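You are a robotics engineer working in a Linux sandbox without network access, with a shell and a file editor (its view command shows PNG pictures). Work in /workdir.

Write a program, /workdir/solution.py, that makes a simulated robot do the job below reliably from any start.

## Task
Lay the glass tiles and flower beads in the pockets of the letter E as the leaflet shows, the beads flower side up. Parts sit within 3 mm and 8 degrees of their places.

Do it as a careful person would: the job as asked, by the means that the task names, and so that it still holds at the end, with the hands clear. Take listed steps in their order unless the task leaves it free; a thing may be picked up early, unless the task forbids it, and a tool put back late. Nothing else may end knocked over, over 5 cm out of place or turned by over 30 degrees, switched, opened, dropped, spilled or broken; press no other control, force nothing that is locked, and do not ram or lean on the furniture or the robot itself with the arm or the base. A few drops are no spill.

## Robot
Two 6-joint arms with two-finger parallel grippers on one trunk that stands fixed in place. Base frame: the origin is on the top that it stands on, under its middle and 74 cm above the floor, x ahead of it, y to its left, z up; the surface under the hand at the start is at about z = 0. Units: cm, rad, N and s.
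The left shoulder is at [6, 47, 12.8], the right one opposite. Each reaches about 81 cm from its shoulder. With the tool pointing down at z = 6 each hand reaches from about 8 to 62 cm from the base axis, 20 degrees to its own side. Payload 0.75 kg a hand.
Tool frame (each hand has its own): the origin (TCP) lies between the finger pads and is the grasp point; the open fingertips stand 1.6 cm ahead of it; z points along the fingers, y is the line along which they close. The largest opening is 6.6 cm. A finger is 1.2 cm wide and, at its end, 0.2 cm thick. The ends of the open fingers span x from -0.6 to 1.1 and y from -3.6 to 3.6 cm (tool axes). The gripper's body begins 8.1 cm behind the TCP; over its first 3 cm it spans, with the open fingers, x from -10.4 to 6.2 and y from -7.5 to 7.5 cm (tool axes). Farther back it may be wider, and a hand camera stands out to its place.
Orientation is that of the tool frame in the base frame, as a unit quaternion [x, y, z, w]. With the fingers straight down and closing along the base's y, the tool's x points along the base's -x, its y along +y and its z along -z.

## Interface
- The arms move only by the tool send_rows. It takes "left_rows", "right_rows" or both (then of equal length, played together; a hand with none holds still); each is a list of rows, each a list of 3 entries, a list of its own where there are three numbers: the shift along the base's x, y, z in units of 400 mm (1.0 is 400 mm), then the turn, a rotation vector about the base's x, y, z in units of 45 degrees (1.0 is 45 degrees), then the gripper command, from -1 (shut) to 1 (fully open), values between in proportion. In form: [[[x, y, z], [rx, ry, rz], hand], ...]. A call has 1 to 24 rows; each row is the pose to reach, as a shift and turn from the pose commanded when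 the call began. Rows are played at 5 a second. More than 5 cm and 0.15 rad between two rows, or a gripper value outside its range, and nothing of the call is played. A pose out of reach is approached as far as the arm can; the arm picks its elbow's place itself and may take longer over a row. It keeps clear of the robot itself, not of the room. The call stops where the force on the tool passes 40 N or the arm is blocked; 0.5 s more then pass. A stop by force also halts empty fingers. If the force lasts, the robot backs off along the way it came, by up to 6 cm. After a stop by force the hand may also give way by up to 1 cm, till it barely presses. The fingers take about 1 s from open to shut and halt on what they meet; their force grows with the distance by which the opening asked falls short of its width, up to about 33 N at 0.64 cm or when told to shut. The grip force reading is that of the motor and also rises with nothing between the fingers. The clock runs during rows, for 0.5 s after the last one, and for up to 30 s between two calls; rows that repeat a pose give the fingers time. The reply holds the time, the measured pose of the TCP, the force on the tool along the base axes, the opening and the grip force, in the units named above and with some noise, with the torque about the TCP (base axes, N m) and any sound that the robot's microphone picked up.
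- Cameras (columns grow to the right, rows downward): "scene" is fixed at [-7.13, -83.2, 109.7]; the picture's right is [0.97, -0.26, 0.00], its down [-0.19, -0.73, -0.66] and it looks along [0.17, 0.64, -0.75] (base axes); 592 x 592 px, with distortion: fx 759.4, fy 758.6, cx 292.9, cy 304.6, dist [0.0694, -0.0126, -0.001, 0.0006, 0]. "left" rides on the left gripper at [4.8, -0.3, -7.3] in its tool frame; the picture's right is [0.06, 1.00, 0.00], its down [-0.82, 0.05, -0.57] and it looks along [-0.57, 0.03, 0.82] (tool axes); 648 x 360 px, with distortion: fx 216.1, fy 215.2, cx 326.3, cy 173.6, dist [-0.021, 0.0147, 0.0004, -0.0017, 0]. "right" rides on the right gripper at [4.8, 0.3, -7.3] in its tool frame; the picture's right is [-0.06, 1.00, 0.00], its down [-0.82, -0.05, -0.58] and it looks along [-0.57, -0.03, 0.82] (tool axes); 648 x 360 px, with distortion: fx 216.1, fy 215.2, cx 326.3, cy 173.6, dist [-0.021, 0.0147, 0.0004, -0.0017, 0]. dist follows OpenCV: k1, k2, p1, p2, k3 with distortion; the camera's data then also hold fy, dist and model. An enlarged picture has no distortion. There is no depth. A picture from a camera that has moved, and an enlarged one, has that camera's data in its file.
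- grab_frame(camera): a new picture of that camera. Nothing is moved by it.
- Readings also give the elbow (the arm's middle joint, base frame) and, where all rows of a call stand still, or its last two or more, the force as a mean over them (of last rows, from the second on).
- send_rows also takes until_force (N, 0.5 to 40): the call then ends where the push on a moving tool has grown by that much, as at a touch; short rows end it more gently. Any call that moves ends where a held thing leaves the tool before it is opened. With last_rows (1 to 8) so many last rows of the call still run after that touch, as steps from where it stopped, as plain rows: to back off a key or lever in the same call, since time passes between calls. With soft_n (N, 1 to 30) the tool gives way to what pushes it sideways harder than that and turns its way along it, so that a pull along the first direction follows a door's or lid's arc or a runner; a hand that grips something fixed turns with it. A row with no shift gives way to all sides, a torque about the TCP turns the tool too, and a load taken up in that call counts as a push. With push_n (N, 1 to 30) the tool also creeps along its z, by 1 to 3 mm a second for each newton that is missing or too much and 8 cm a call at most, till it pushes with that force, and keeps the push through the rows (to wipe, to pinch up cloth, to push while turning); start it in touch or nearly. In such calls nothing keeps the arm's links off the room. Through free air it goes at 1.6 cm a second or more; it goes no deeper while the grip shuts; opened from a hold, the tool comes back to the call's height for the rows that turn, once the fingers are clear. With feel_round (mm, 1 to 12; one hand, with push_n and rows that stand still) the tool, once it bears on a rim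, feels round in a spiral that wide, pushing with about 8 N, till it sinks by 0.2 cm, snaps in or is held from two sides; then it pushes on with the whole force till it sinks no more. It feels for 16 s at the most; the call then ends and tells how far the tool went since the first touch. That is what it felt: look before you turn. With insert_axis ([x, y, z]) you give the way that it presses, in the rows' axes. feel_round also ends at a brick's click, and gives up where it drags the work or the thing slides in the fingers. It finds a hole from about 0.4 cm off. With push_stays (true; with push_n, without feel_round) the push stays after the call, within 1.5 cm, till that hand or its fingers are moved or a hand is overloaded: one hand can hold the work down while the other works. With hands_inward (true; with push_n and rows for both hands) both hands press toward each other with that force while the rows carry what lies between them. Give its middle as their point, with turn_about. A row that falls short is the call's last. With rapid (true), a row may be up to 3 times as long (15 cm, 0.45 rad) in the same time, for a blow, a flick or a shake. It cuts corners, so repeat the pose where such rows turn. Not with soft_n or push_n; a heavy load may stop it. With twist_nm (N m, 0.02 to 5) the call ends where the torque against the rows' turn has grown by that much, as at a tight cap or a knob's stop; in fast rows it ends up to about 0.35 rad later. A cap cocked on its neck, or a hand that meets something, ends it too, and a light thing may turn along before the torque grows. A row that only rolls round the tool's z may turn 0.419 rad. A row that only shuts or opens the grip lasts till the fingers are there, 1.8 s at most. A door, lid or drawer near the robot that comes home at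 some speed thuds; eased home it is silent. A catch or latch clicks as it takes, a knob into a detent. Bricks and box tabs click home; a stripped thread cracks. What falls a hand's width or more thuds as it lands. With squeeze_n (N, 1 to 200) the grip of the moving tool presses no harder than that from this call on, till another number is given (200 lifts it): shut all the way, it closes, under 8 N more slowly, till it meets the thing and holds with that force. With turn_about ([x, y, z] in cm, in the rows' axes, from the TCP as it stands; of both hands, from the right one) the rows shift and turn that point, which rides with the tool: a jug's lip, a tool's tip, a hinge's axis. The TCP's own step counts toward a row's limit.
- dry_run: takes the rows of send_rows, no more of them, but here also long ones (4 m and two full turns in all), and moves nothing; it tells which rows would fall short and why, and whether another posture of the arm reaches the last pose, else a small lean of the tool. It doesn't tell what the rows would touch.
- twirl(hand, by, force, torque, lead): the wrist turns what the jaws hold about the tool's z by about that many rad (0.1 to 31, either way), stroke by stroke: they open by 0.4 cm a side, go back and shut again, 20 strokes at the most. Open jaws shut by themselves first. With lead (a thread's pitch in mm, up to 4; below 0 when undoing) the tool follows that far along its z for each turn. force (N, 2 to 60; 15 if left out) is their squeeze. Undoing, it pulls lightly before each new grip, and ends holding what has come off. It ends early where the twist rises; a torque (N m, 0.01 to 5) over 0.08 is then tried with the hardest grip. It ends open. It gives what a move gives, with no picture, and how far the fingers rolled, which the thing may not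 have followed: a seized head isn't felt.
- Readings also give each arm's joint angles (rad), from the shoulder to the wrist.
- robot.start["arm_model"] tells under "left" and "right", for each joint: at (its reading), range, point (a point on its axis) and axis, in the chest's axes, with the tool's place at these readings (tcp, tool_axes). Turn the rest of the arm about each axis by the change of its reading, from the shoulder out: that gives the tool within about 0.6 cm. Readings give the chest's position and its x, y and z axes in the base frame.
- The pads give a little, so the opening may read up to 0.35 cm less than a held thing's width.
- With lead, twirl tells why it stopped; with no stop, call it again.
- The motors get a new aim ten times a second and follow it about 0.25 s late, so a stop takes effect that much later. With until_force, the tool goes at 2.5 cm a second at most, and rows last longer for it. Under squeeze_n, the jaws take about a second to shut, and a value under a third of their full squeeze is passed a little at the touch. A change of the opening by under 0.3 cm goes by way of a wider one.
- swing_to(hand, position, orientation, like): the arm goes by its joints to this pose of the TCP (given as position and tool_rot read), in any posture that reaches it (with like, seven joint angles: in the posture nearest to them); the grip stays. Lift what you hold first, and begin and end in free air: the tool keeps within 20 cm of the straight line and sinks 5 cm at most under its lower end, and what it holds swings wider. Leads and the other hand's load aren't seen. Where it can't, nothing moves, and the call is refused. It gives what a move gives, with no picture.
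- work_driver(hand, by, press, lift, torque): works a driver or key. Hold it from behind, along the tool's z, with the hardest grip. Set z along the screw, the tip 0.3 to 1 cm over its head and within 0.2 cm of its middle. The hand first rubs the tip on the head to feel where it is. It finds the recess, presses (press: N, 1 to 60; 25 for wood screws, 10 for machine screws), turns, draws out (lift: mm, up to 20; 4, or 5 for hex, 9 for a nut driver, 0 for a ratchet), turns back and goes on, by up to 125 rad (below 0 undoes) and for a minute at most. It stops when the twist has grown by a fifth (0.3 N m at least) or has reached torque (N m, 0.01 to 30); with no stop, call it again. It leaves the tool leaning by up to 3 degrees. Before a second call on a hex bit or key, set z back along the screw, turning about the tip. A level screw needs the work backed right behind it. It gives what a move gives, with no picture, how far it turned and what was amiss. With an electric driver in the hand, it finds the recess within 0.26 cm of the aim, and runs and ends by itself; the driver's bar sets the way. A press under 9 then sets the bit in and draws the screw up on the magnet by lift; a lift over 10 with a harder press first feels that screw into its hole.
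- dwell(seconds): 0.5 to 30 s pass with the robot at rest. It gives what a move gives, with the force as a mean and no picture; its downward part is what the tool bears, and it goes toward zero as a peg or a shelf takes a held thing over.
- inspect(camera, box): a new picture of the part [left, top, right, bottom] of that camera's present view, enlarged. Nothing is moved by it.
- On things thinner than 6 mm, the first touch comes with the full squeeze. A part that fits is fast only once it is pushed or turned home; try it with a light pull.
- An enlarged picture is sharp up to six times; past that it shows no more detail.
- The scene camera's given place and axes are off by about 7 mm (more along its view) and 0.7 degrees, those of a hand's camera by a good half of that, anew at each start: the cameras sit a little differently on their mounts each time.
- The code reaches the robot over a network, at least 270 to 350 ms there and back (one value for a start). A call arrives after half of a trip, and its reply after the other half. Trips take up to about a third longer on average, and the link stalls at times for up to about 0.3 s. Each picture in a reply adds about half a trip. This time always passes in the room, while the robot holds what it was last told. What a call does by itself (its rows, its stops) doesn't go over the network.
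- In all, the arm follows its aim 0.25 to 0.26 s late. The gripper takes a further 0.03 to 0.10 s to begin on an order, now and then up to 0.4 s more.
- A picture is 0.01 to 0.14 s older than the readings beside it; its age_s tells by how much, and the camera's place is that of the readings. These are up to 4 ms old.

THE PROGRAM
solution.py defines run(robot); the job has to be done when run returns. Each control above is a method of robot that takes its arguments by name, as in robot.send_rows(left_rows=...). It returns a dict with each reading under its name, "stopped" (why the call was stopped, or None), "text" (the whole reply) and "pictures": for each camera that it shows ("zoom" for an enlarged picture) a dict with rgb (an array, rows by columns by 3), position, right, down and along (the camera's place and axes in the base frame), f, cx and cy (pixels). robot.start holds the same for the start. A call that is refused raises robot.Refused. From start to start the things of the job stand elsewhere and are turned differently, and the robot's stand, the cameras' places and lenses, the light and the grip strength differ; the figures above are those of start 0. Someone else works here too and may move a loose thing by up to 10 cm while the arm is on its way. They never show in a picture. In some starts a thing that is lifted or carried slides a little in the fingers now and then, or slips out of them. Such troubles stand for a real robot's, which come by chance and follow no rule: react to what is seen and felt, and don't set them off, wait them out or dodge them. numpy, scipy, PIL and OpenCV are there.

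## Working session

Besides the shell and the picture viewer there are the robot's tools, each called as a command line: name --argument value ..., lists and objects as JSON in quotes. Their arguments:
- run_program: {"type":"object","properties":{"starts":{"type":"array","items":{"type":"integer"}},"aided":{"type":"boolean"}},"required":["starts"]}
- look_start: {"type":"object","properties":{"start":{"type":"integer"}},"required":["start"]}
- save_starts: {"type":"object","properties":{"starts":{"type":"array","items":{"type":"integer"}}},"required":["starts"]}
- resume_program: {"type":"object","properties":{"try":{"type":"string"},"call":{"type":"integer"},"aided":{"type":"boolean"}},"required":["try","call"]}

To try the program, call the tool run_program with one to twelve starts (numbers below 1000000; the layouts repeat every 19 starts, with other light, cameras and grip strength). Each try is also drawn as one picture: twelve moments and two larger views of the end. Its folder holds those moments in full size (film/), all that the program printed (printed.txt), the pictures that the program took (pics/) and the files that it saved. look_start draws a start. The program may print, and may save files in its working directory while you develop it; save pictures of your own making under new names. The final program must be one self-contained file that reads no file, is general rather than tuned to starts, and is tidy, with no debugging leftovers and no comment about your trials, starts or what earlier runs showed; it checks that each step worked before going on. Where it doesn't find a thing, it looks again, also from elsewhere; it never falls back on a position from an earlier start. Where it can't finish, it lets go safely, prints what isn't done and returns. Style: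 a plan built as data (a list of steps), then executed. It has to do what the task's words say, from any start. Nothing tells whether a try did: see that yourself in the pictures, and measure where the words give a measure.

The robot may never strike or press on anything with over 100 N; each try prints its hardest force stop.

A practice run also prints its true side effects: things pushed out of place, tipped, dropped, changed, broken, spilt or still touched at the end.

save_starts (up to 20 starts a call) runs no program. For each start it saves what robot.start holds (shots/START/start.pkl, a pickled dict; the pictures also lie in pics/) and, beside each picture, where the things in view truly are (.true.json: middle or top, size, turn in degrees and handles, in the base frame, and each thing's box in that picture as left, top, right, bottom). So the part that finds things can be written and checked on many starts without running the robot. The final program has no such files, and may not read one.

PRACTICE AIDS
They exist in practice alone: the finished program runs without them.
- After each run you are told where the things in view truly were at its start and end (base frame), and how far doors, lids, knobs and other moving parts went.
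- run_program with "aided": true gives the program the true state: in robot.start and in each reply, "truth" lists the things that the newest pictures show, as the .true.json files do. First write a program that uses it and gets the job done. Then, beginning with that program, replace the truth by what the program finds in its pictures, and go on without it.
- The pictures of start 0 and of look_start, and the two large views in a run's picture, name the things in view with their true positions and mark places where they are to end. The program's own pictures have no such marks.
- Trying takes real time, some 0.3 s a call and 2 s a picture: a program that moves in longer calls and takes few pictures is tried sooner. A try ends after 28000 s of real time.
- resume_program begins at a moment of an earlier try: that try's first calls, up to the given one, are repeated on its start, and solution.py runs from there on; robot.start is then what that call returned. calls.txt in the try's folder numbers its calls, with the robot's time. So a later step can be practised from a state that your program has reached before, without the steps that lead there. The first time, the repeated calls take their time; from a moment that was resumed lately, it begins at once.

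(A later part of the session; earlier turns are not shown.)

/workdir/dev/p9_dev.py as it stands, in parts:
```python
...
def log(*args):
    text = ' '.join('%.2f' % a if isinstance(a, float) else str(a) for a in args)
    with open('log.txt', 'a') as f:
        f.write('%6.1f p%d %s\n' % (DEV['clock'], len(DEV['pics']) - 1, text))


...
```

View /workdir/pics/v1.png

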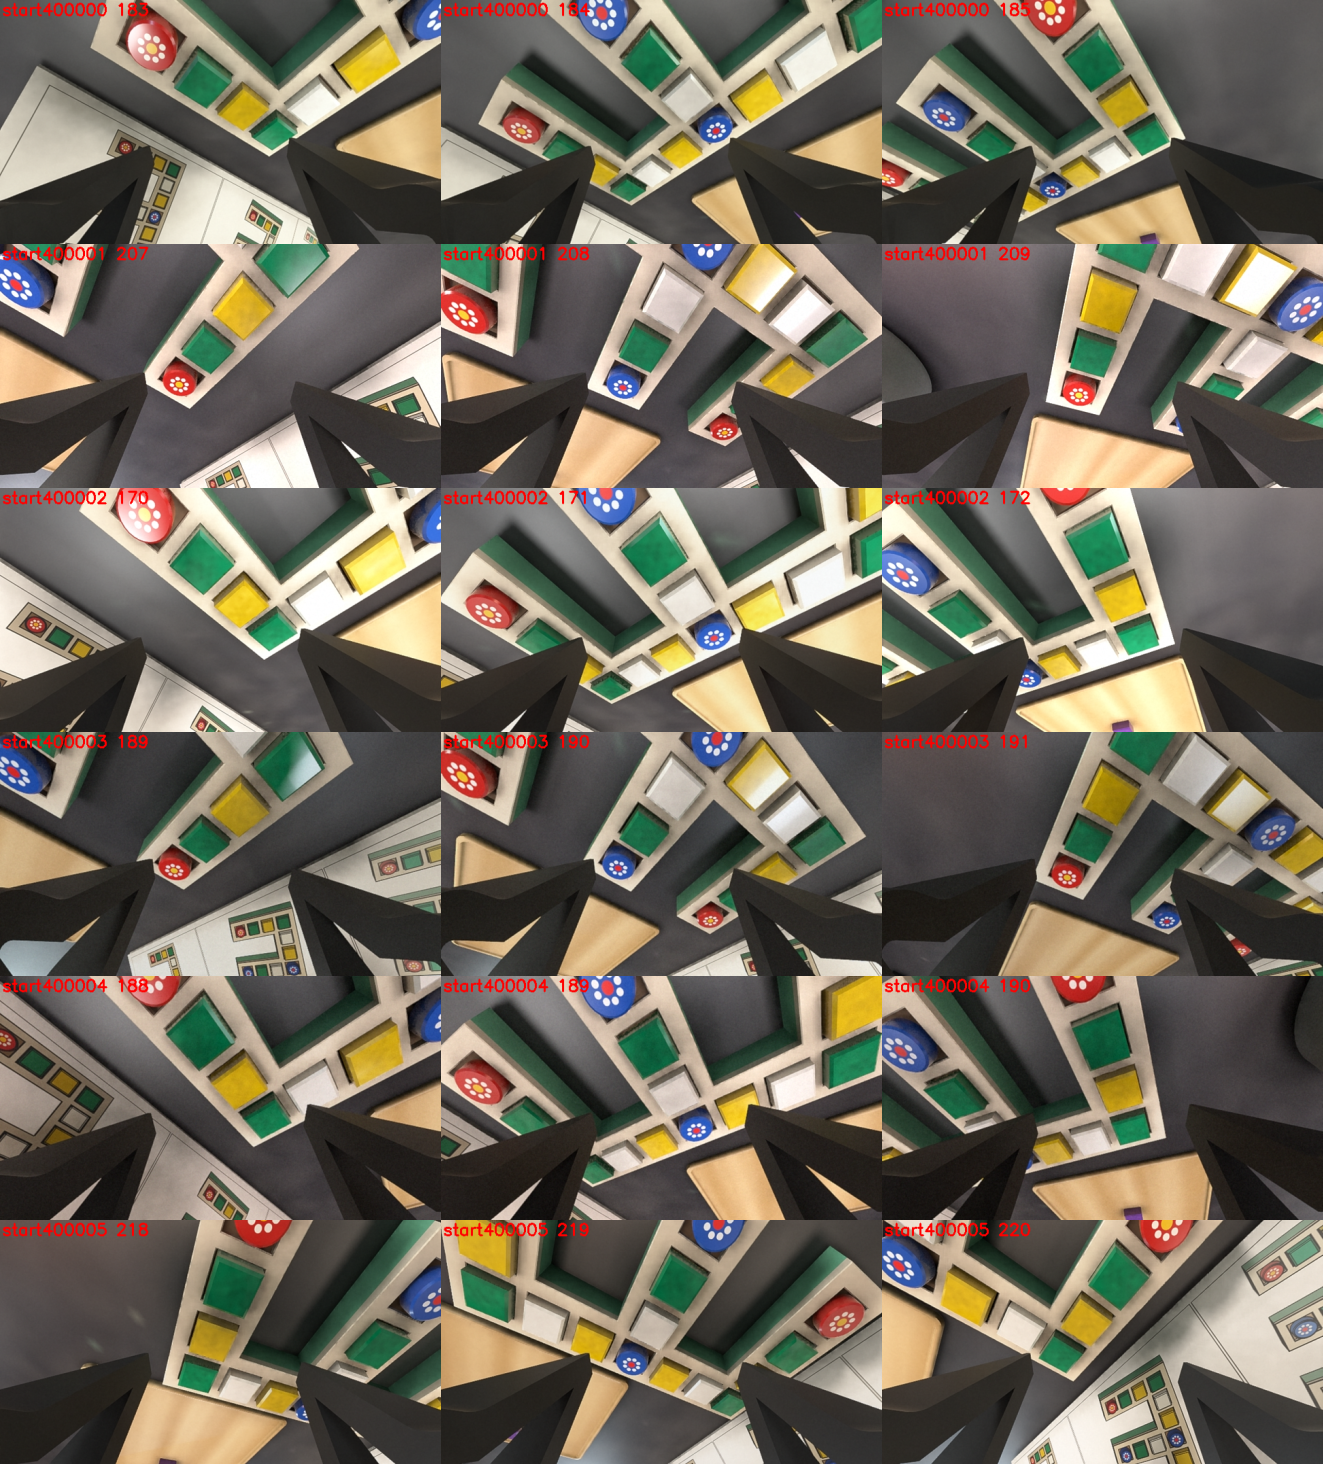

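View /workdir/pics/v.png

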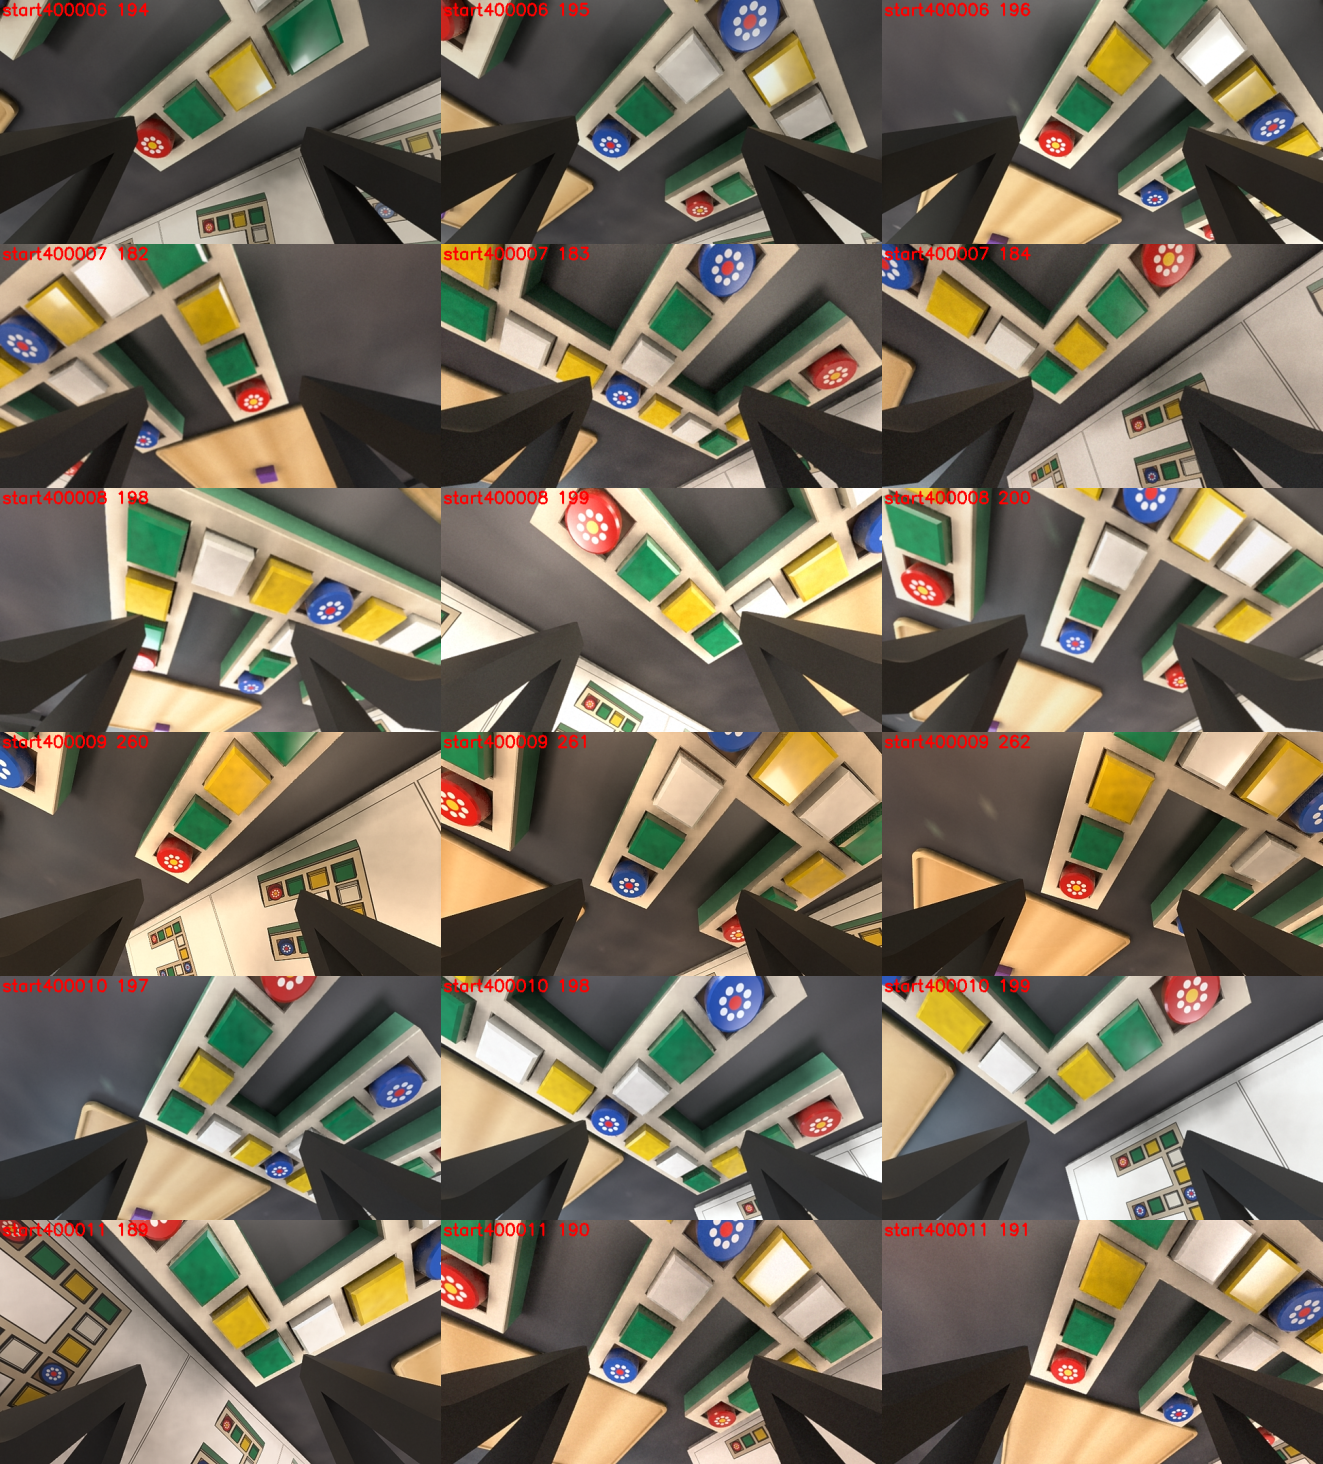

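```bash
cd /workdir && awk '/===== lay the green tile of row 1, column 3/{f=1} /===== lay the green tile of row 4/{f=0} f' runs/040_start400009/log.txt | grep -v "dry\| step \|route" | cut -c1-170 | head -170
```

```text
 111.8 p21 ===== lay the green tile of row 1, column 3
 111.8 p21 choose (0, 2) green [[3.8, 3.2, 3.3], [0.7, 0.7, 0.7], [0.6, 0.6, 0.7], [0.1, 0.1, 0.2]]
 116.7 p21    went left [63.22 -1.37  8.   -0.    0.52] 11 [0.16 0.59 4.81]
 116.7 p22   part green green [0.84 0.8  0.47 0.38] [-0.73 -3.65 -0.7   0.04  0.19 26.26] at [ 18.55 -17.69  -0.07] 0.08
 116.7 p22   outlined 0.84 1.00
 116.7 p22   tray [-4.88  4.6 ]
 120.8 p22    went left [65.89 -1.38  3.08  0.27  0.56] 8 [ -3.23   0.15 -10.56]
 120.8 p22 pick left green [ 18.55 -17.69  -0.07] [65.89 -1.38  0.68  0.27  0.56] 1.56 3.70  
 120.8 p23   part green green [0.97 0.88] [ 0.29  0.32 -0.13 -0.05  0.01  0.38] at [ 18.59 -17.7   -0.08] 0.15
 120.8 p23   outlined 0.97 1.00
 125.6 p24   part green green [1.   0.92] [-0.14  0.2   0.02 -0.26  0.07 -0.08] at [ 18.6  -17.68  -0.08] 0.09
 125.6 p24   outlined 1.00 1.00
 125.6 p24   grip miss [ 0.18 -1.52  0.03]
 127.6 p24    gripmove 0.00 66.04 [-0.46 -0.31  0.29]
 127.6 p24   shut 2.10 [-5.15 -0.   -5.71  0.   31.34 -0.  ]
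 129.3 p25   held 2.10 0.96 0.88 [-1.83  0.16  0.62 -0.19  0.82  0.44]
 129.3 p25   grip height [-6.39  0.16 -4.23 -0.06 32.16  0.48]
 134.3 p25    went left [64.37 -0.82  4.95 -0.59  0.56] 14 [ -1.9    4.66 -17.67]
 134.3 p25 drop (0, 2) [64.37 -0.82  2.75 -0.59  0.56] 0.16 3.70
 134.3 p26   still 2.10 0.94 0.91 [-0.25 -0.02 -0.   -0.01  0.09  0.11]
 134.3 p26   letter 144 1.00 [ 0.11 -1.36  1.13 -0.31 -0.06 -0.04]
 134.3 p26   MISS [ 4.76  2.08 39.03 -1.42  0.18 -0.5 ] [0.5, -1.0, 2.5]
 136.4 p27   still 2.10 0.96 0.93 [-0.3   0.01 -0.    0.02  0.08 -0.03]
 136.4 p27   letter 156 0.97 [-1.34  1.44  0.57 -0.33 -0.02 -0.  ]
 136.4 p27   MISS [-0.1  -2.19 16.86 -1.29  1.25 -0.2 ] [11.5, -10.2, -2.0]
 138.4 p28   still 2.10 0.96 0.93 [-0.29 -0.02 -0.    0.01  0.1   0.01]
 138.4 p28   letter 141 0.96 [-0.32  0.77  0.59 -0.31 -0.12  0.06]
 138.4 p28   MISS [-1.99 -3.31  5.56 -0.62  0.62 -0.36] [8.1, -7.0, 3.5]
 140.3 p29   still 2.10 0.97 0.89 [-0.41  0.01 -0.01  0.02  0.25  0.03]
 140.3 p29   letter 138 0.97 [-0.7   1.09  1.   -0.37 -0.1  -0.12]
 140.3 p29   MISS [-0.72 -1.   10.9  -0.25  0.33 -0.52] [-9.2, 6.7, 0.2]
 142.2 p30   still 2.10 0.97 0.93 [-0.29  0.03 -0.    0.03  0.05 -0.16]
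 142.2 p30   letter 129 0.96 [-1.13  1.74  0.7  -0.4  -0.12 -0.11]
 142.2 p30   MISS [-0.07  0.42  4.93 -0.13  0.32 -0.1 ] [-7.0, 6.4, 3.7]
 142.2 p30   bias [ 0.03 -0.21]
 144.1 p31   still 2.10 0.99 0.94 [-0.31 -0.01 -0.    0.02  0.1  -0.01]
 144.1 p31   letter 126 0.96 [-0.2   1.75  0.57 -0.41 -0.12 -0.53]
 144.1 p31   MISS [-1.83  0.44  1.2   0.08 -0.37  0.81] [6.8, -5.1, 8.4]
 144.1 p31   bias [ 0.9  -0.37]
 146.1 p32   still 2.10 0.74 0.70 [-0.25  0.01  0.    0.03 -0.02 -0.01]
 146.1 p32   letter 139 0.97 [-0.72  0.74  0.53 -0.33 -0.14 -0.02]
 146.1 p32   MISS [-0.17 -1.36  5.97 -0.2   0.35  0.45] [-8.9, 8.0, -0.4]
 148.0 p33   still 2.10 0.97 0.94 [-0.31  0.03 -0.    0.02  0.1  -0.04]
 148.0 p33   letter 133 0.97 [-0.57  0.96  0.87 -0.43 -0.05 -0.03]
 148.0 p33   MISS [ 1.41 -0.22  8.14 -0.19  0.28  0.17] [-9.0, 8.9, -0.2]
 150.0 p34   still 2.10 0.97 0.93 [-0.23 -0.01  0.    0.02 -0.12  0.05]
 150.0 p34   letter 135 0.98 [-0.47  1.8   0.76 -0.36 -0.16 -0.28]
 150.0 p34   MISS [ 1.52  0.56  5.33  0.14 -0.42  0.96] [7.3, -4.6, 7.8]
 151.8 p35   still 2.10 0.97 0.93 [-0.22 -0.01  0.    0.02 -0.12 -0.08]
 151.8 p35   letter 131 0.96 [-0.86  1.41  0.6  -0.33 -0.15  0.06]
 151.8 p35   MISS [ 2.33  1.12  5.43  0.05 -0.15  0.85] [-9.9, 8.5, 3.0]
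 153.7 p36   still 2.10 0.97 0.95 [-0.3   0.02  0.    0.03  0.02  0.04]
 153.7 p36   letter 129 0.97 [-0.69  0.86  0.75 -0.38 -0.22 -0.06]
 153.7 p36   MISS [ 1.68  0.49  8.92 -0.25  0.35  0.69] [-7.8, 8.1, -0.7]
 155.6 p37   still 2.10 0.97 0.92 [-0.2  -0.01  0.01  0.   -0.2   0.03]
 155.6 p37   letter 133 0.96 [-0.32  1.57  0.81 -0.43 -0.1  -0.2 ]
 155.6 p37   MISS [ 1.77  0.92  5.31  0.11 -0.38  1.2 ] [5.5, -3.8, 8.0]
 157.6 p38   still 2.10 0.97 0.91 [-0.19 -0.01  0.01  0.   -0.2  -0.1 ]
 157.6 p38   letter 132 0.96 [-1.12  1.54  0.79 -0.44 -0.2  -0.12]
 157.6 p38   MISS [ 1.88  1.03  5.42  0.08 -0.18  1.21] [-9.0, 8.3, 2.6]
 159.5 p39   still 2.10 0.97 0.95 [-0.26  0.01  0.    0.04 -0.1  -0.12]
 159.5 p39   letter 126 0.97 [-0.6   1.28  0.8  -0.39 -0.1   0.17]
 159.5 p39   MISS [ 1.73  0.72  7.71 -0.2   0.31  1.03] [-9.1, 8.6, -0.5]
 161.4 p40   still 2.10 0.97 0.92 [-0.19 -0.02  0.01  0.01 -0.19  0.14]
 161.4 p40   letter 130 0.96 [-0.85  1.51  0.32 -0.28 -0.17 -0.25]
 161.4 p40   MISS [ 2.04  1.23  5.41  0.07 -0.06  1.34] [4.3, -3.1, 5.5]
 163.3 p41   still 2.10 0.97 0.95 [-0.26  0.03  0.    0.04 -0.08 -0.01]
 163.3 p41   letter 125 0.96 [-0.44  0.58  0.93 -0.44 -0.27 -0.04]
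 163.3 p41   MISS [ 2.02  0.71  7.34 -0.23  0.31  0.96] [-9.6, 9.0, -0.6]
 165.2 p42   still 2.10 0.97 0.92 [-0.21  0.    0.01  0.01 -0.18  0.12]
 165.2 p42   letter 129 0.96 [-1.18  1.66  0.79 -0.41 -0.14  0.04]
 165.2 p42   MISS [2.71 1.13 5.45 0.01 0.17 1.18] [3.8, -2.7, 3.0]
 167.3 p43   still 2.10 0.94 0.90 [-0.21 -0.02  0.    0.02 -0.16 -0.22]
 167.3 p43   letter 141 0.96 [-1.22  0.94  0.73 -0.36 -0.07 -0.1 ]
 167.3 p43   MISS [ 3.2   0.92 13.88 -0.27  0.29  0.9 ] [-9.9, 7.8, -1.0]
 169.2 p44   still 2.10 0.93 0.89 [-0.21 -0.02  0.    0.02 -0.17 -0.32]
 169.2 p44   letter 139 0.97 [-0.31  1.08  0.89 -0.36 -0.16  0.07]
 169.2 p44   MISS [ 2.5   0.61 11.78 -0.39  0.47  0.98] [5.5, -4.4, 1.3]
 171.1 p45   still 2.10 0.97 0.94 [-0.26  0.01  0.    0.03 -0.11 -0.05]
 171.1 p45   letter 130 0.97 [-1.12  1.51  0.65 -0.31 -0.12 -0.03]
 171.1 p45   MISS [ 1.09  0.26  8.95 -0.48  0.68  0.91] [6.5, -6.2, 2.2]
 173.0 p45 TROUBLE the part does not go into its pocket 
 176.0 p45   ground
 176.0 p45   places [np.float64(4.081330276738528)] 24
 176.0 p45 set down [28. 15.  0.] [39.1  -0.97  0.7  -0.46  0.56] 0.00
 180.7 p45    went left [36.84 -0.94  5.1  -0.49  0.56] 11 [ -1.13   0.98 -11.18]
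 180.7 p46   still 2.10 0.82 0.81 [-0.34 -0.01  0.    0.01 -0.03  0.08]
 183.7 p46    went left [39.1  -0.97  2.2  -0.46  0.56] 3 [-1.46  0.5  -4.94]
 188.1 p46   put [28.29 14.54  0.48]
 189.3 p46    gripmove 3.70 39.63 [-0.71  2.58 -3.81]
 191.2 p46 choose (0, 2) green [[3.6, 3.2, 3.2], [0.7, 0.7, 1.2], [0.6, 0.7, 0.0], [0.1, 0.2, 0.7]]
 195.7 p46    went left [25.  0. 24.  0.  0.] 13 [-0.63  4.98  0.36]
 199.4 p46    went right [54.66  0.62  8.    0.01  0.26] 11 [2.85 0.79 4.33]
 199.4 p47   part green green [0.9  0.78 0.42 0.38] [ 0.39 -1.   -0.76  0.12 -0.05 40.77] at [ 50.23 -14.58  -0.08] 0.08
 199.4 p47   outlined 0.90 1.00
 203.0 p47    went right [54.85  0.63  3.08  0.08  0.56] 5 [ -0.85   2.14 -10.98]
 203.0 p47 pick right green [ 50.23 -14.58  -0.08] [54.85  0.63  0.68  0.08  0.56] 1.52 3.70  
 203.0 p48   part green green [0.95 0.84] [ 0.51  0.6  -0.19 -0.15 -0.14 -0.01] at [ 50.23 -14.5   -0.1 ] 0.10
 203.0 p48   outlined 0.95 1.00
 206.7 p49   part green green [0.97 0.87] [-0.05  0.11 -0.35  0.03 -0.12  0.  ] at [ 50.22 -14.5   -0.13] 0.10
 206.7 p49   outlined 0.97 1.00
 206.7 p49   grip miss [-0.49 -0.13 -0.48]
 208.7 p49    gripmove 0.00 54.84 [ 1.75 -0.82  0.83]
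 208.7 p49   shut 2.10 [-3.27  0.   -6.26 -0.   31.18 -0.  ]
 210.4 p50   held 2.10 0.97 0.92 [-9.55  0.01  0.38  0.04 25.65 -0.3 ]
 210.4 p50 NOTE poor hold
 210.4 p50   grip height [-11.24   0.01  -0.99  -0.04  56.83  -0.31]
 210.4 p50   ground
 210.4 p50   places [np.float64(3.592013713655228)] 24
 210.4 p50 set down [16. 15.  0.] [63.53  1.41  1.1   0.31  0.75] 0.24
 216.8 p50    went right [61.44  1.4   5.06  0.32  0.75] 15 [ -3.62  -3.65 -10.17]
 216.8 p51   still 2.10 1.00 0.96 [-0.65  0.   -0.01  0.   -0.04 -0.01]
 216.8 p52   held 2.10 0.97 0.93 [-0.08 -0.    0.03 -0.11  0.04  0.28]
 216.8 p52 NOTE poor hold
 216.8 p52   grip height [-11.25   0.01  -0.91  -0.    56.87   0.  ]
 220.8 p52    went right [63.54  1.41  2.6   0.3   0.75] 6 [ -3.92   0.83 -13.18]
 225.1 p52   put [16.05 14.92  0.15]
 226.4 p52    gripmove 3.70 63.46 [ 0.06 -0.38 -2.27]
 228.1 p52 choose (0, 2) green [[3.6, 3.2, 3.3], [0.7, 1.2, 1.1], [0.6, 0.0, 0.0], [0.1, 0.7, 0.6]]
 231.3 p52    went right [63.29  1.22  8.    0.01  0.52] 7 [-0.12  0.22 -4.61]
 231.3 p53   part green green [0.81 0.78 0.44 0.38] [-2.24 -3.89  3.78 -0.17  0.25  8.04] at [27.93 14.25  0.38] 0.21
 231.3 p53   outlined 0.83 1.00
 235.4 p53    went right [65.07  1.23  3.53  0.48  0.56] 7 [  2.84  -0.98 -11.19]
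 235.4 p53 pick right green [27.93 14.25  0.38] [65.07  1.23  1.13  0.48  0.56] 1.67 3.70  
 235.4 p54   part green  [0.21 0.08] [-11.68  -2.35   0.1   -0.18   0.12   2.88] at [28.33 13.13  0.39] 0.17
 235.4 p54   outlined 0.18 0.02
 235.4 p54   gone green [27.93 14.25]
 235.4 p54 TROUBLE the part is not where it was 
 237.7 p54 choose (0, 2) green [[3.6, 3.3], [0.7, 1.1], [0.6, 0.0], [0.1, 0.6]]
 240.4 p54    went right [61.76  1.4   8.    0.01  0.38] 5 [-0.08 -3.    2.63]
 240.4 p55   part green green [0.87 0.8  0.49 0.39] [-1.98 -1.35  0.84  0.37  0.11  8.65] at [15.93 15.72  0.08] 0.01
 240.4 p55   outlined 0.87 1.00
 244.3 p55    went right [63.51  1.41  3.24  0.31  0.56] 6 [ -0.78  -1.17 -11.12]
 244.3 p55 pick right green [15.93 15.72  0.08] [63.51  1.41  0.84  0.31  0.56] 1.60 3.70  
 244.3 p56   part green green [0.98 0.89] [-0.54 -0.59  0.62 -0.17 -0.11 -0.28] at [16.   15.68  0.15] 0.02
 244.3 p56   outlined 0.98 1.00
 247.7 p57   part green green [1.  0.9] [ 0.01  0.21 -0.37 -0.23 -0.19 -0.02] at [15.98 15.68  0.11] 0.06
 247.7 p57   outlined 1.00 1.00
 247.7 p57   grip miss [ 0.62 -0.11 -0.  ]
 249.6 p57    gripmove 0.00 63.48 [0.83 1.66 0.96]
 249.6 p57   shut 2.10 [-3.73  0.   -6.54  0.   31.03 -0.  ]
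 251.3 p58   held 2.10 0.97 0.91 [-9.52 -0.01 -0.46 -0.06 26.07  0.67]
 251.3 p58 NOTE poor hold
 251.3 p58   grip height [-12.13  -0.01  -2.03   0.12  57.1    0.68]
 251.3 p58   ground
 251.3 p58   places [np.float64(3.572853972813515)] 24
 251.3 p58 set down [16. 15.  0.] [63.53  1.41  1.24  0.29  0.75] 0.25
 255.6 p58    went right [61.43  1.4   5.2   0.3   0.75] 6 [-0.99 -2.89 -9.88]
 255.6 p59   still 2.10 1.00 0.93 [-0.96 -0.   -0.01 -0.08 -0.05  0.25]
 255.6 p60   held 2.10 0.97 0.93 [ 0.08  0.   -0.01 -0.12 -0.04  0.25]
 255.6 p60 NOTE poor hold
 255.6 p60   grip height [-12.1   -0.01  -2.1    0.14  57.06   0.98]
 259.8 p60    went right [63.52  1.41  2.75  0.29  0.75] 6 [  2.05  -1.68 -14.49]
 263.9 p60   put [15.89 14.81  0.12]
 265.7 p60    gripmove 3.70 63.32 [ 0.18 -0.31 -0.46]
 267.4 p60 choose (0, 2) green [[3.6, 3.3], [0.7, 1.1], [0.6, 0.0], [0.1, 0.6]]
 270.2 p60    went right [61.63  1.4   8.    0.01  0.38] 6 [-1.32  1.   -6.41]
 270.2 p61   part green green [0.86 0.79 0.54 0.39] [-2.03 -1.6   1.28  0.25 -0.03  7.58] at [15.89 15.59  0.13] 0.03
 270.2 p61   outlined 0.86 1.00
 274.2 p61    went right [63.37  1.41  3.28  0.29  0.56] 6 [  0.18  -0.21 -12.59]
 274.2 p61 pick right green [15.89 15.59  0.13] [63.37  1.41  0.88  0.29  0.56] 1.59 3.70  
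 274.2 p62   part green green [0.98 0.9 ] [-0.08 -0.05  0.16 -0.25 -0.03 -0.16] at [15.9  15.58  0.14] 0.02
 274.2 p62   outlined 0.98 1.00
 278.9 p63   part green green [1.  0.9] [ 0.06  0.18 -0.16 -0.29 -0.23  0.12] at [15.88 15.58  0.13] 0.06
 278.9 p63   outlined 1.00 1.00
 278.9 p63   grip miss [0.87 1.49 0.14]
 280.8 p63    gripmove 0.00 63.53 [-0.03 -0.01  0.16]
 280.8 p63   shut 2.10 [-5.18  0.   -5.81  0.   31.4  -0.  ]
 282.6 p64   held 2.10 0.92 0.85 [-1.48 -0.15  0.79 -0.15  0.48  0.49]
 282.6 p64   grip height [-6.03 -0.15 -4.36 -0.01 31.88  0.52]
```

```bash
cd /workdir && cat swings.py; grep -n "log('  shut\|log('  grip height\|log('  held\|MISS\|bias" dev/p6_job.py | cut -c1-220; awk '/===== lay the green tile of row 1, column 3/{f=1} /===== lay the green tile of row 4/{f=0} f' runs/040_start400009/log.txt | grep "MISS\|bias\|TROUB\|shut\|held\|drop\|pick" | tail -48 | cut -c1-150
```

```text
import sys,glob,re,numpy as np
num=lambda s:[float(x) for x in re.findall(r'-?\d+\.?\d*',s)]
for d in sorted(sum([glob.glob(f'/workdir/runs/{a}*') for a in sys.argv[1:]],[])):
    L=open(d+'/log.txt').read().splitlines(); first=False; col=''
    for l in L:
        t=l.split()
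        if len(t)>4 and t[2]=='pick': col=t[3]+' '+t[4]
        if '  shut ' in l: shut=num(l.split('shut')[1]); first=True
        if '  held ' in l:
            h=num(l.split('held')[1])
            if abs(h[7])>3 or np.linalg.norm(h[3:6])>1.5 or h[1]<0.55 or (first and abs(shut[5])>25):
                print(d.split('/')[-1],t[1],col,'first' if first else 'later','lean %.0f x %.1f z %.1f'%(shut[5],shut[1],shut[3]),h)
            first=False
437:        log('  shut', arm.width, deg(pose(rot_y(np.pi)) @ part.held))  # DEV
448:        log('  held', part.arm.width, fit.share, fit.score, deg(inv(part.seen) @ fit.pose))  # DEV
456:        log('  grip height', deg(pose(rot_y(np.pi)) @ part.held))  # DEV
481:        log('  MISS', deg(inv(seat) @ pic.pose @ part.seen), arm.reading[arm.side + '_ft_force'])  # DEV
489:        lean, lowered, bias = part.lean, 0, np.zeros(2)
507:                bias = np.clip(0.7 * bias - 0.5 * miss[:2], -0.09, 0.09)
508:                log('  bias', bias * 10)  # DEV
509:            seat, off = seat @ shift(*bias), np.abs(miss[:2] - bias).max()
 235.4 p53 pick right green [27.93 14.25  0.38] [65.07  1.23  1.13  0.48  0.56] 1.67 3.70  
 235.4 p54 TROUBLE the part is not where it was 
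 244.3 p55 pick right green [15.93 15.72  0.08] [63.51  1.41  0.84  0.31  0.56] 1.60 3.70  
 249.6 p57   shut 2.10 [-3.73  0.   -6.54  0.   31.03 -0.  ]
 251.3 p58   held 2.10 0.97 0.91 [-9.52 -0.01 -0.46 -0.06 26.07  0.67]
 255.6 p60   held 2.10 0.97 0.93 [ 0.08  0.   -0.01 -0.12 -0.04  0.25]
 274.2 p61 pick right green [15.89 15.59  0.13] [63.37  1.41  0.88  0.29  0.56] 1.59 3.70  
 280.8 p63   shut 2.10 [-5.18  0.   -5.81  0.   31.4  -0.  ]
 282.6 p64   held 2.10 0.92 0.85 [-1.48 -0.15  0.79 -0.15  0.48  0.49]
 287.9 p64 drop (0, 2) [64.28  0.81  2.74 -0.68  0.56] 0.29 3.70
 287.9 p65   MISS [-1.46  0.2  38.88 -0.14 -0.18 -0.17] [0.2, 1.0, 2.6]
 290.1 p66   MISS [-2.18  0.9  14.31  0.05  0.02  0.1 ] [1.4, -0.5, 2.3]
 292.1 p67   MISS [-0.71  0.11  4.82 -0.15  0.36  0.22] [-4.3, -4.6, 0.3]
 293.9 p68   MISS [-0.69  0.4   4.5   0.01  0.13 -0.18] [-8.3, -7.9, 4.3]
 293.9 p68   bias [ 0.35 -0.2 ]
 295.9 p69   MISS [-0.8   0.57  4.38  0.07 -0.04 -0.47] [-6.4, -8.2, 4.9]
 295.9 p69   bias [ 0.64 -0.43]
 297.7 p70   MISS [-0.77  0.26  4.65 -0.14  0.2  -0.87] [-7.5, -9.9, -0.9]
 299.6 p71   MISS [ 2.42 -1.8   7.28 -0.17  0.11 -1.12] [-7.8, -9.2, -0.4]
 301.5 p72   MISS [ 2.93 -1.72  8.53 -0.17  0.09 -1.25] [-6.7, -9.8, -0.1]
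 303.4 p73   MISS [-0.3  -1.03  7.98 -0.6   0.48 -1.26] [-1.7, -2.2, -1.4]
 305.2 p74   MISS [-0.38  0.42  4.93  0.03 -0.02 -1.22] [1.5, 3.2, 4.6]
 305.2 p74   bias [ 0.64 -0.51]
 307.2 p75   MISS [-0.68  0.63  4.64  0.22 -0.27 -1.71] [-8.2, -9.3, 4.6]
 307.2 p75   bias [ 0.79 -0.67]
 309.0 p76   MISS [-0.75  0.6   4.83 -0.1   0.12 -1.99] [-7.7, -8.7, 1.3]
 310.9 p77   MISS [ 2.45 -1.71  7.15 -0.2   0.13 -2.3 ] [-8.6, -10.4, -0.4]
 312.8 p78   MISS [ 3.11 -1.45  8.33 -0.24  0.04 -2.54] [-8.2, -10.1, -0.4]
 314.8 p79   MISS [ 0.19 -0.54  7.99 -0.58  0.4  -2.5 ] [-1.9, -3.2, -0.6]
 316.6 p80   MISS [ 1.16  0.77  5.59 -0.13 -0.14 -2.21] [4.6, 7.7, 6.9]
 318.5 p81   MISS [ 1.01 -0.24 10.65 -0.26  0.15 -2.6 ] [-8.1, -9.6, -0.8]
 320.4 p82   MISS [ 0.44 -0.32  5.4   0.01 -0.39 -2.51] [5.9, 7.7, 8.4]
 322.4 p83   MISS [ 0.67 -0.18  5.38  0.16 -0.59 -2.95] [-7.1, -8.5, 7.4]
 324.5 p84   MISS [ 1.19 -1.24 13.64 -0.5   1.04 -0.67] [-6.9, -9.1, -0.6]
 326.4 p84 TROUBLE the part does not go into its pocket 
 335.1 p86   held 2.10 0.93 0.87 [-0.15 -0.06 -0.08 -0.03  0.09 -0.18]
 360.2 p87 pick left green [25.06  3.46 -0.02] [47.52 -1.16  0.73 -0.22  0.56] 1.64 3.70  
 367.0 p89   shut 2.10 [-4.    0.   -6.35 -0.   31.12 -0.  ]
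 368.6 p90   held 2.10 0.93 0.90 [-9.16 -0.   -0.13 -0.02 24.94  0.62]
 374.9 p92   held 2.10 0.93 0.91 [ 0.23 -0.   -0.06 -0.03 -0.11 -0.07]
 395.1 p93 pick left green [34.84 13.18  0.38] [44.44 -0.86  1.1  -0.57 -0.38] 0.84 3.70  
 400.6 p95   shut 2.10 [  3.16  -0.    -5.54  -0.   -22.44   0.  ]
 402.4 p96   held 2.10 1.00 0.93 [-0.46  0.    0.01  0.1   0.1  -0.17]
 413.3 p96 drop (0, 2) [64.43 -0.8   2.68  2.58 -0.39] 1.83 3.70
 413.3 p97   MISS [ 2.42 -2.51 22.14 -1.13 -1.61  0.75] [2.3, -2.0, 2.9]
 415.5 p98   MISS [ 1.52  0.57 10.29  0.04 -0.52 -0.04] [4.5, -3.6, 1.2]
 417.4 p99   MISS [-0.12 -0.58  9.72  0.08 -0.41  0.13] [-11.4, 10.1, -0.5]
 419.3 p100   MISS [-0.03  0.24  1.43 -0.1  -0.05  0.43] [8.6, -7.3, 6.8]
```

```bash
cd /workdir && python3 swings.py 037 038 039 040 | cut -c1-150 | awk '{print}' | tail -70; cat dev/show.py | head -30
```

```text
037_start100018 p29 left green first lean 32 x -3.8 z -6.2 [2.07, 0.97, 0.92, -7.56, -0.01, -1.5, -0.08, 25.2, 1.19]
037_start100018 p35 right green first lean 31 x -4.4 z -6.8 [2.07, 0.95, 0.91, -1.28, -0.18, 0.26, -0.16, 0.52, 0.04]
037_start100018 p149 right red later lean 20 x -3.3 z -7.0 [1.92, 0.88, 0.81, 0.67, -0.04, -1.38, 0.02, -0.67, 1.88]
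038_start100006 p29 right green later lean 0 x 0.0 z -4.9 [2.1, 0.78, 0.67, -0.23, 0.02, -3.08, 0.07, -0.49, -0.18]
038_start100006 p158 right red first lean -0 x 0.8 z -6.7 [1.95, 0.83, 0.74, 2.41, -0.19, 0.34, 0.13, 0.6, 0.12]
038_start100008 p48 right green later lean 0 x 0.8 z -6.1 [2.07, 0.95, 0.81, -0.25, -0.05, -1.8, 0.0, 1.51, -0.14]
038_start100008 p60 left green later lean -0 x -0.5 z -6.2 [2.07, 0.88, 0.78, 0.05, 0.0, -2.05, -0.03, -0.74, -0.1]
038_start100008 p176 left white later lean -11 x 0.6 z -7.7 [2.07, 0.78, 0.64, -0.46, 0.37, 1.6, -0.05, -0.88, -0.19]
038_start100008 p184 left white later lean -11 x 0.6 z -7.7 [2.07, 0.93, 0.8, 0.64, -0.37, -4.21, 0.02, -0.09, 0.04]
038_start100009 p69 left yellow later lean 11 x -0.6 z -6.9 [2.1, 0.86, 0.8, -0.15, -0.05, -3.18, -0.08, 3.24, -0.08]
038_start100012 p40 right green later lean -1 x 0.9 z -5.4 [2.11, 0.87, 0.8, -0.06, -0.01, -1.79, 0.02, 0.37, -0.16]
038_start100012 p51 left green later lean 0 x -1.4 z -7.4 [2.11, 0.96, 0.86, 0.43, 0.01, -2.15, -0.05, -2.12, 0.1]
038_start100013 p65 left green later lean 1 x -0.3 z -6.9 [2.11, 0.93, 0.82, -0.05, -0.06, -2.99, -0.11, 0.37, -0.14]
038_start100013 p75 left yellow first lean -0 x -0.3 z -5.3 [2.11, 0.87, 0.8, -1.78, 0.19, 1.24, 0.07, 11.09, -0.44]
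038_start100013 p107 right yellow first lean -0 x -0.0 z -5.7 [2.11, 1.0, 0.94, 0.34, -0.05, -2.69, 0.03, -0.78, -0.12]
038_start100013 p188 left white later lean -12 x 1.4 z -5.7 [2.11, 0.96, 0.82, 0.01, 0.03, -1.51, -0.02, -0.53, 0.05]
038_start100014 p172 left white first lean -32 x 4.4 z -6.1 [2.06, 0.97, 0.83, -0.05, 0.1, 0.36, 0.01, 0.29, 0.04]
038_start199996 p15 left green first lean 11 x -0.7 z -5.9 [2.09, 0.96, 0.86, -0.38, 0.11, -2.16, 0.09, -0.02, 0.09]
038_start199996 p26 left green first lean 31 x -5.0 z -6.0 [2.09, 0.93, 0.84, 0.47, 0.04, -0.53, -0.17, -0.14, 0.1]
038_start199996 p71 right yellow first lean 32 x -4.9 z -6.4 [2.09, 0.93, 0.86, -0.92, -0.08, -0.13, 0.1, 0.34, 0.01]
038_start200002 p181 left white first lean 11 x -1.3 z -6.3 [2.07, 0.89, 0.72, 0.22, 0.1, -2.29, -0.16, 0.48, 0.3]
038_start200004 p39 right green first lean 32 x -4.1 z -6.6 [2.09, 0.99, 0.9, 0.01, -0.1, 0.53, -0.29, -0.23, -0.51]
038_start200004 p53 right green first lean -32 x 3.6 z -5.7 [2.11, 1.0, 0.94, -0.11, -0.05, -0.15, 0.08, 0.25, -0.06]
038_start200004 p92 right green first lean 21 x -4.2 z -5.8 [2.09, 0.96, 0.85, -0.1, -0.1, -1.71, -0.35, 0.13, -0.37]
038_start200004 p108 right green first lean 21 x -2.8 z -6.8 [2.09, 0.9, 0.8, 1.38, -0.17, 1.66, -0.3, -0.18, -0.11]
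038_start200004 p149 right green first lean 21 x -2.0 z -6.5 [2.08, 0.94, 0.87, -0.79, -0.11, -2.47, -0.28, 0.09, -0.49]
038_start200012 p40 right green first lean -33 x 4.0 z -6.8 [2.07, 1.0, 0.96, -0.09, -0.08, 0.1, -0.11, -0.45, 0.2]
038_start200012 p173 left white first lean -32 x 4.7 z -6.0 [2.07, 0.83, 0.78, 0.3, 0.11, 0.28, -0.02, -0.47, 0.03]
038_start200013 p61 right green first lean 32 x -3.4 z -7.2 [2.08, 0.99, 0.9, -1.12, -0.08, 0.27, -0.01, 0.44, 0.52]
039_start200004 p39 right green first lean 32 x -4.5 z -6.5 [2.09, 1.0, 0.91, -0.75, -0.04, 0.14, -0.11, 0.43, -0.18]
039_start200004 p180 left white first lean -0 x -0.0 z -6.4 [2.09, 0.85, 0.76, -0.62, 0.14, 2.64, 0.06, 11.68, -0.08]
039_start300001 p38 right green first lean 32 x -4.6 z -6.4 [2.08, 1.0, 0.96, -1.12, -0.1, 0.04, -0.29, -0.01, -0.0]
039_start300005 p94 right yellow first lean -32 x -1.4 z -9.4 [2.08, 1.0, 0.93, 0.21, 0.03, 0.23, 0.23, 0.08, -0.16]
039_start300007 p132 left red later lean 11 x -0.7 z -5.4 [1.98, 0.53, 0.45, 0.3, 0.28, -1.32, -0.58, 1.36, 1.97]
039_start300007 p183 right white first lean 0 x 0.7 z -6.7 [2.09, 0.74, 0.64, -1.04, -0.0, -3.32, -0.01, 1.11, -0.31]
039_start300009 p46 right green later lean 22 x -3.6 z -7.4 [2.08, 0.98, 0.91, -0.42, 0.03, -2.42, 0.19, 2.55, 0.35]
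039_start300009 p182 right white first lean 32 x -4.0 z -6.7 [2.08, 0.97, 0.84, 0.23, -0.02, -1.68, 0.44, 0.04, -0.23]
039_start300009 p210 left white first lean -32 x 4.7 z -5.8 [2.08, 0.99, 0.83, 0.05, 0.06, -0.03, -0.06, 0.11, 0.08]
039_start300013 p51 left green first lean -32 x 3.9 z -6.0 [2.09, 1.0, 0.98, 0.53, 0.09, 0.41, 0.04, -0.49, 0.3]
039_start300013 p119 right blue first lean 21 x -3.4 z -6.2 [1.97, 0.87, 0.8, 1.59, -0.15, 0.26, 0.2, -0.68, -0.29]
039_start300013 p188 left white later lean 21 x -3.1 z -5.9 [2.06, 0.88, 0.77, -0.32, -0.0, -3.21, -0.06, 0.35, 0.1]
039_start300015 p17 right green first lean -32 x 3.6 z -6.3 [2.07, 1.0, 0.93, 0.42, 0.05, 0.36, 0.03, -0.96, 0.1]
039_start300017 p100 right yellow first lean 21 x -2.9 z -6.1 [2.07, 0.94, 0.78, 0.39, -0.05, -2.46, -0.05, -0.17, -0.75]
039_start300039 p169 left white later lean -1 x 0.2 z -4.9 [2.09, 0.89, 0.75, 0.19, 0.02, -2.67, -0.0, -1.04, 0.28]
039_start300039 p177 left white first lean -0 x 0.1 z -6.4 [2.09, 0.83, 0.74, 1.65, 0.09, 0.74, -0.04, -0.3, 0.06]
040_start400000 p69 right yellow first lean 21 x -3.0 z -5.7 [2.09, 0.97, 0.86, 0.63, -0.04, -1.9, -0.01, -0.49, -0.38]
040_start400000 p124 left blue first lean 22 x -1.6 z -6.6 [1.96, 0.91, 0.81, 1.61, 0.08, 1.16, 0.21, -0.29, 0.43]
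040_start400000 p133 left red first lean 31 x -1.4 z -7.0 [1.95, 0.89, 0.8, 0.78, 0.09, 0.23, 0.3, -0.26, -0.2]
040_start400001 p50 left green first lean -32 x 4.1 z -7.2 [2.09, 0.94, 0.92, 0.36, 0.16, 0.21, -0.07, -0.51, -0.1]
040_start400001 p129 left red first lean -12 x 1.2 z -7.1 [1.98, 0.97, 0.84, 0.41, 0.22, 1.43, -0.07, -0.72, -0.2]
040_start400002 p15 right green first lean -0 x -0.6 z -5.3 [2.1, 0.98, 0.88, 0.5, -0.02, -2.24, 0.03, -1.18, -0.12]
040_start400002 p85 right yellow first lean -32 x 0.2 z -9.1 [2.1, 1.0, 0.95, 0.31, -0.0, 0.38, 0.08, 0.28, -0.0]
040_start400003 p37 right green first lean 0 x 0.6 z -5.5 [2.1, 0.9, 0.81, -0.66, -0.06, 1.74, 0.2, 10.79, 0.35]
040_start400003 p49 left green later lean -0 x 0.4 z -5.1 [2.1, 0.98, 0.9, 0.01, 0.05, -2.73, 0.04, -0.21, 0.15]
040_start400004 p149 left red first lean 1 x 1.2 z -5.3 [1.99, 0.85, 0.77, 0.97, 0.13, 1.52, 0.09, -0.91, 0.02]
040_start400005 p207 left white first lean -38 x 4.3 z -4.9 [2.09, 0.88, 0.78, -5.27, -0.08, 0.2, -0.01, -0.5, 1.01]
040_start400006 p48 right green first lean -33 x 4.4 z -6.1 [2.1, 1.0, 0.96, 0.03, 0.02, 0.46, -0.19, -0.64, 0.14]
040_start400006 p181 left white first lean -32 x 4.4 z -7.1 [2.06, 1.0, 0.91, 0.34, 0.05, 0.16, -0.0, 0.34, 0.04]
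040_start400007 p44 left green first lean 22 x -2.1 z -6.8 [2.09, 0.95, 0.89, 0.67, 0.07, 1.36, 0.12, -0.01, 0.19]
040_start400007 p46 left green later lean 22 x -2.1 z -6.8 [2.07, 0.97, 0.9, -0.27, -0.02, -3.86, -0.06, 3.42, -0.01]
040_start400007 p63 left green first lean -22 x 2.1 z -6.2 [2.09, 0.94, 0.85, 1.9, 0.06, -0.77, 0.07, -2.13, -0.08]
040_start400007 p75 left yellow later lean -1 x -0.3 z -5.2 [2.09, 0.99, 0.92, 0.37, -0.03, -3.06, -0.05, -1.31, 0.02]
040_start400007 p164 right white first lean 11 x -2.3 z -6.7 [2.09, 0.98, 0.84, -0.8, -0.02, -1.89, -0.14, 0.29, 0.08]
040_start400009 p25 left green first lean 31 x -5.2 z -5.7 [2.1, 0.96, 0.88, -1.83, 0.16, 0.62, -0.19, 0.82, 0.44]
040_start400009 p50 right green first lean 31 x -3.3 z -6.3 [2.1, 0.97, 0.92, -9.55, 0.01, 0.38, 0.04, 25.65, -0.3]
040_start400009 p58 right green first lean 31 x -3.7 z -6.5 [2.1, 0.97, 0.91, -9.52, -0.01, -0.46, -0.06, 26.07, 0.67]
040_start400009 p64 right green first lean 31 x -5.2 z -5.8 [2.1, 0.92, 0.85, -1.48, -0.15, 0.79, -0.15, 0.48, 0.49]
040_start400009 p90 left green first lean 31 x -4.0 z -6.3 [2.1, 0.93, 0.9, -9.16, -0.0, -0.13, -0.02, 24.94, 0.62]
040_start400009 p228 right red later lean -0 x -0.1 z -6.3 [1.98, 0.87, 0.8, -0.79, -0.01, -0.0, -0.07, 9.51, -0.0]
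040_start400010 p35 left green first lean -32 x 3.6 z -5.6 [2.08, 1.0, 0.96, 0.28, 0.1, 0.23, 0.16, -0.85, 0.01]
# usage: show.py RUN cols scale idx...   (overlay of the program's knowledge when the picture was taken)
import os
os.environ['PARTS']='p0_head p1_geom p2_vision p3_models p3b_parts p4_arm p5_table'
exec(open('/workdir/dev/lib.py').read())
def log(*a): pass
def runpics(run):
    d=glob.glob(f'/workdir/runs/{run}')[0]
    L=pickle.load(open(d+'/log.pkl','rb')); F=sorted(glob.glob(d+'/pics/*zoom.png'),key=lambda f:int(os.path.basename(f).split('_')[0]))
    return L,F
def getpic(L,F,k):
    e=dict(L[k]); e['rgb']=cv2.imread(F[k])[...,::-1]; pic=topic(e); pic.width=e.get('width'); return e,pic
if __name__=='__main__':
    L,F=runpics(sys.argv[1]); ims=[]
    for k in sys.argv[4:]:
        raw=k.endswith('r'); k=int(k.rstrip('r'))
        e,pic=getpic(L,F,k); im=pic.rgb[...,::-1].copy()
        if not raw:
            if e['letter'] is not None:
                T=inv(pic.pose)@e['letter']; draw(pic,T,letter_edges(T,e['filled']),im)
            for c,P,m in e['loose']:
                T=inv(pic.pose)@P; draw(pic,T,shape_of(c).outline(T),im,(0,255,255) if m else (255,255,0),8)
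        cv2.putText(im,'%d t%.0f'%(k,e['clock']),(3,16),0,0.6,(0,0,255),2); ims.append(im)
    mont(ims,'/workdir/pics/v.png',int(sys.argv[2]),float(sys.argv[3]))
```

```bash
cd /workdir && cat > dev/t_ins.py <<'E'
import sys,glob,re,numpy as np
num=lambda s:[float(x) for x in re.findall(r'-?\d+\.?\d*',s)]
R=[]
for d in sorted(sum([glob.glob(f'/workdir/runs/{a}*') for a in sys.argv[1:]],[])):
    try: L=open(d+'/log.txt').read().splitlines()
    except: continue
    cur=None
    for l in L:
        t=l.split()
        if len(t)>3 and t[2]=='drop':
            v=num(l.split(')')[1]); cur=dict(run=d.split('/')[-1],p=t[1],out=v[0],lean=v[4],turn=v[3],m=[]); R.append(cur)
        elif ' MISS ' in l and cur: cur['m'].append(num(l.split('MISS')[1]))
        elif len(t)>3 and t[2] in('pick','=====','TROUBLE'):
            if cur and t[2]=='TROUBLE': cur['tr']=l
            cur=None
print(len(R))
o=np.array([r['out'] for r in R]); n=np.array([len(r['m']) for r in R]); le=np.array([r['lean'] for r in R])
for a,b in ((0,30),(30,40),(40,48),(48,54),(54,58),(58,62),(62,80)):
    for name,k in (('neg',le<-0.1),('0',abs(le)<=0.1),('pos<.45',(le>0.1)&(le<0.45)),('pos',le>=0.45)):
        s=(o>=a)&(o<b)&k
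        if s.sum(): print(a,b,name,s.sum(),'mean %.1f'%n[s].mean(),'>=10: %d'%(n[s]>=10).sum(),'>=15: %d'%(n[s]>=15).sum(),'max',n[s].max())
for r in R:
    if len(r['m'])>=12: print(r['run'],r['p'],r['out'],r['lean'],r['turn'],len(r['m']),r.get('tr','')[-30:])
E
python3 dev/t_ins.py 029 030 037 038 039 040
```

```text
1138
30 40 neg 12 mean 4.8 >=10: 0 >=15: 0 max 7
30 40 0 41 mean 4.6 >=10: 0 >=15: 0 max 8
30 40 pos<.45 7 mean 6.0 >=10: 1 >=15: 0 max 10
40 48 neg 41 mean 5.0 >=10: 1 >=15: 0 max 10
40 48 0 183 mean 4.8 >=10: 4 >=15: 0 max 11
40 48 pos<.45 27 mean 5.0 >=10: 1 >=15: 0 max 11
48 54 neg 39 mean 4.9 >=10: 0 >=15: 0 max 9
48 54 0 343 mean 5.1 >=10: 8 >=15: 0 max 12
48 54 pos<.45 30 mean 4.7 >=10: 0 >=15: 0 max 7
54 58 neg 8 mean 5.0 >=10: 0 >=15: 0 max 7
54 58 0 132 mean 5.5 >=10: 4 >=15: 0 max 10
54 58 pos<.45 91 mean 5.5 >=10: 3 >=15: 0 max 10
58 62 neg 10 mean 5.2 >=10: 0 >=15: 0 max 9
58 62 pos<.45 125 mean 5.8 >=10: 7 >=15: 0 max 11
62 80 neg 7 mean 6.0 >=10: 1 >=15: 0 max 10
62 80 pos<.45 29 mean 7.0 >=10: 7 >=15: 0 max 14
62 80 pos 13 mean 8.4 >=10: 2 >=15: 2 max 20
029_start70008 p128 63.84 0.37 -0.58 12 
039_start300009 p83 49.03 0.0 -0.82 12 
039_start300013 p137 63.89 0.36 0.4 14 
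040_start400009 p25 64.37 0.56 -0.59 20 t does not go into its pocket 
040_start400009 p64 64.28 0.56 -0.68 20 t does not go into its pocket 
```

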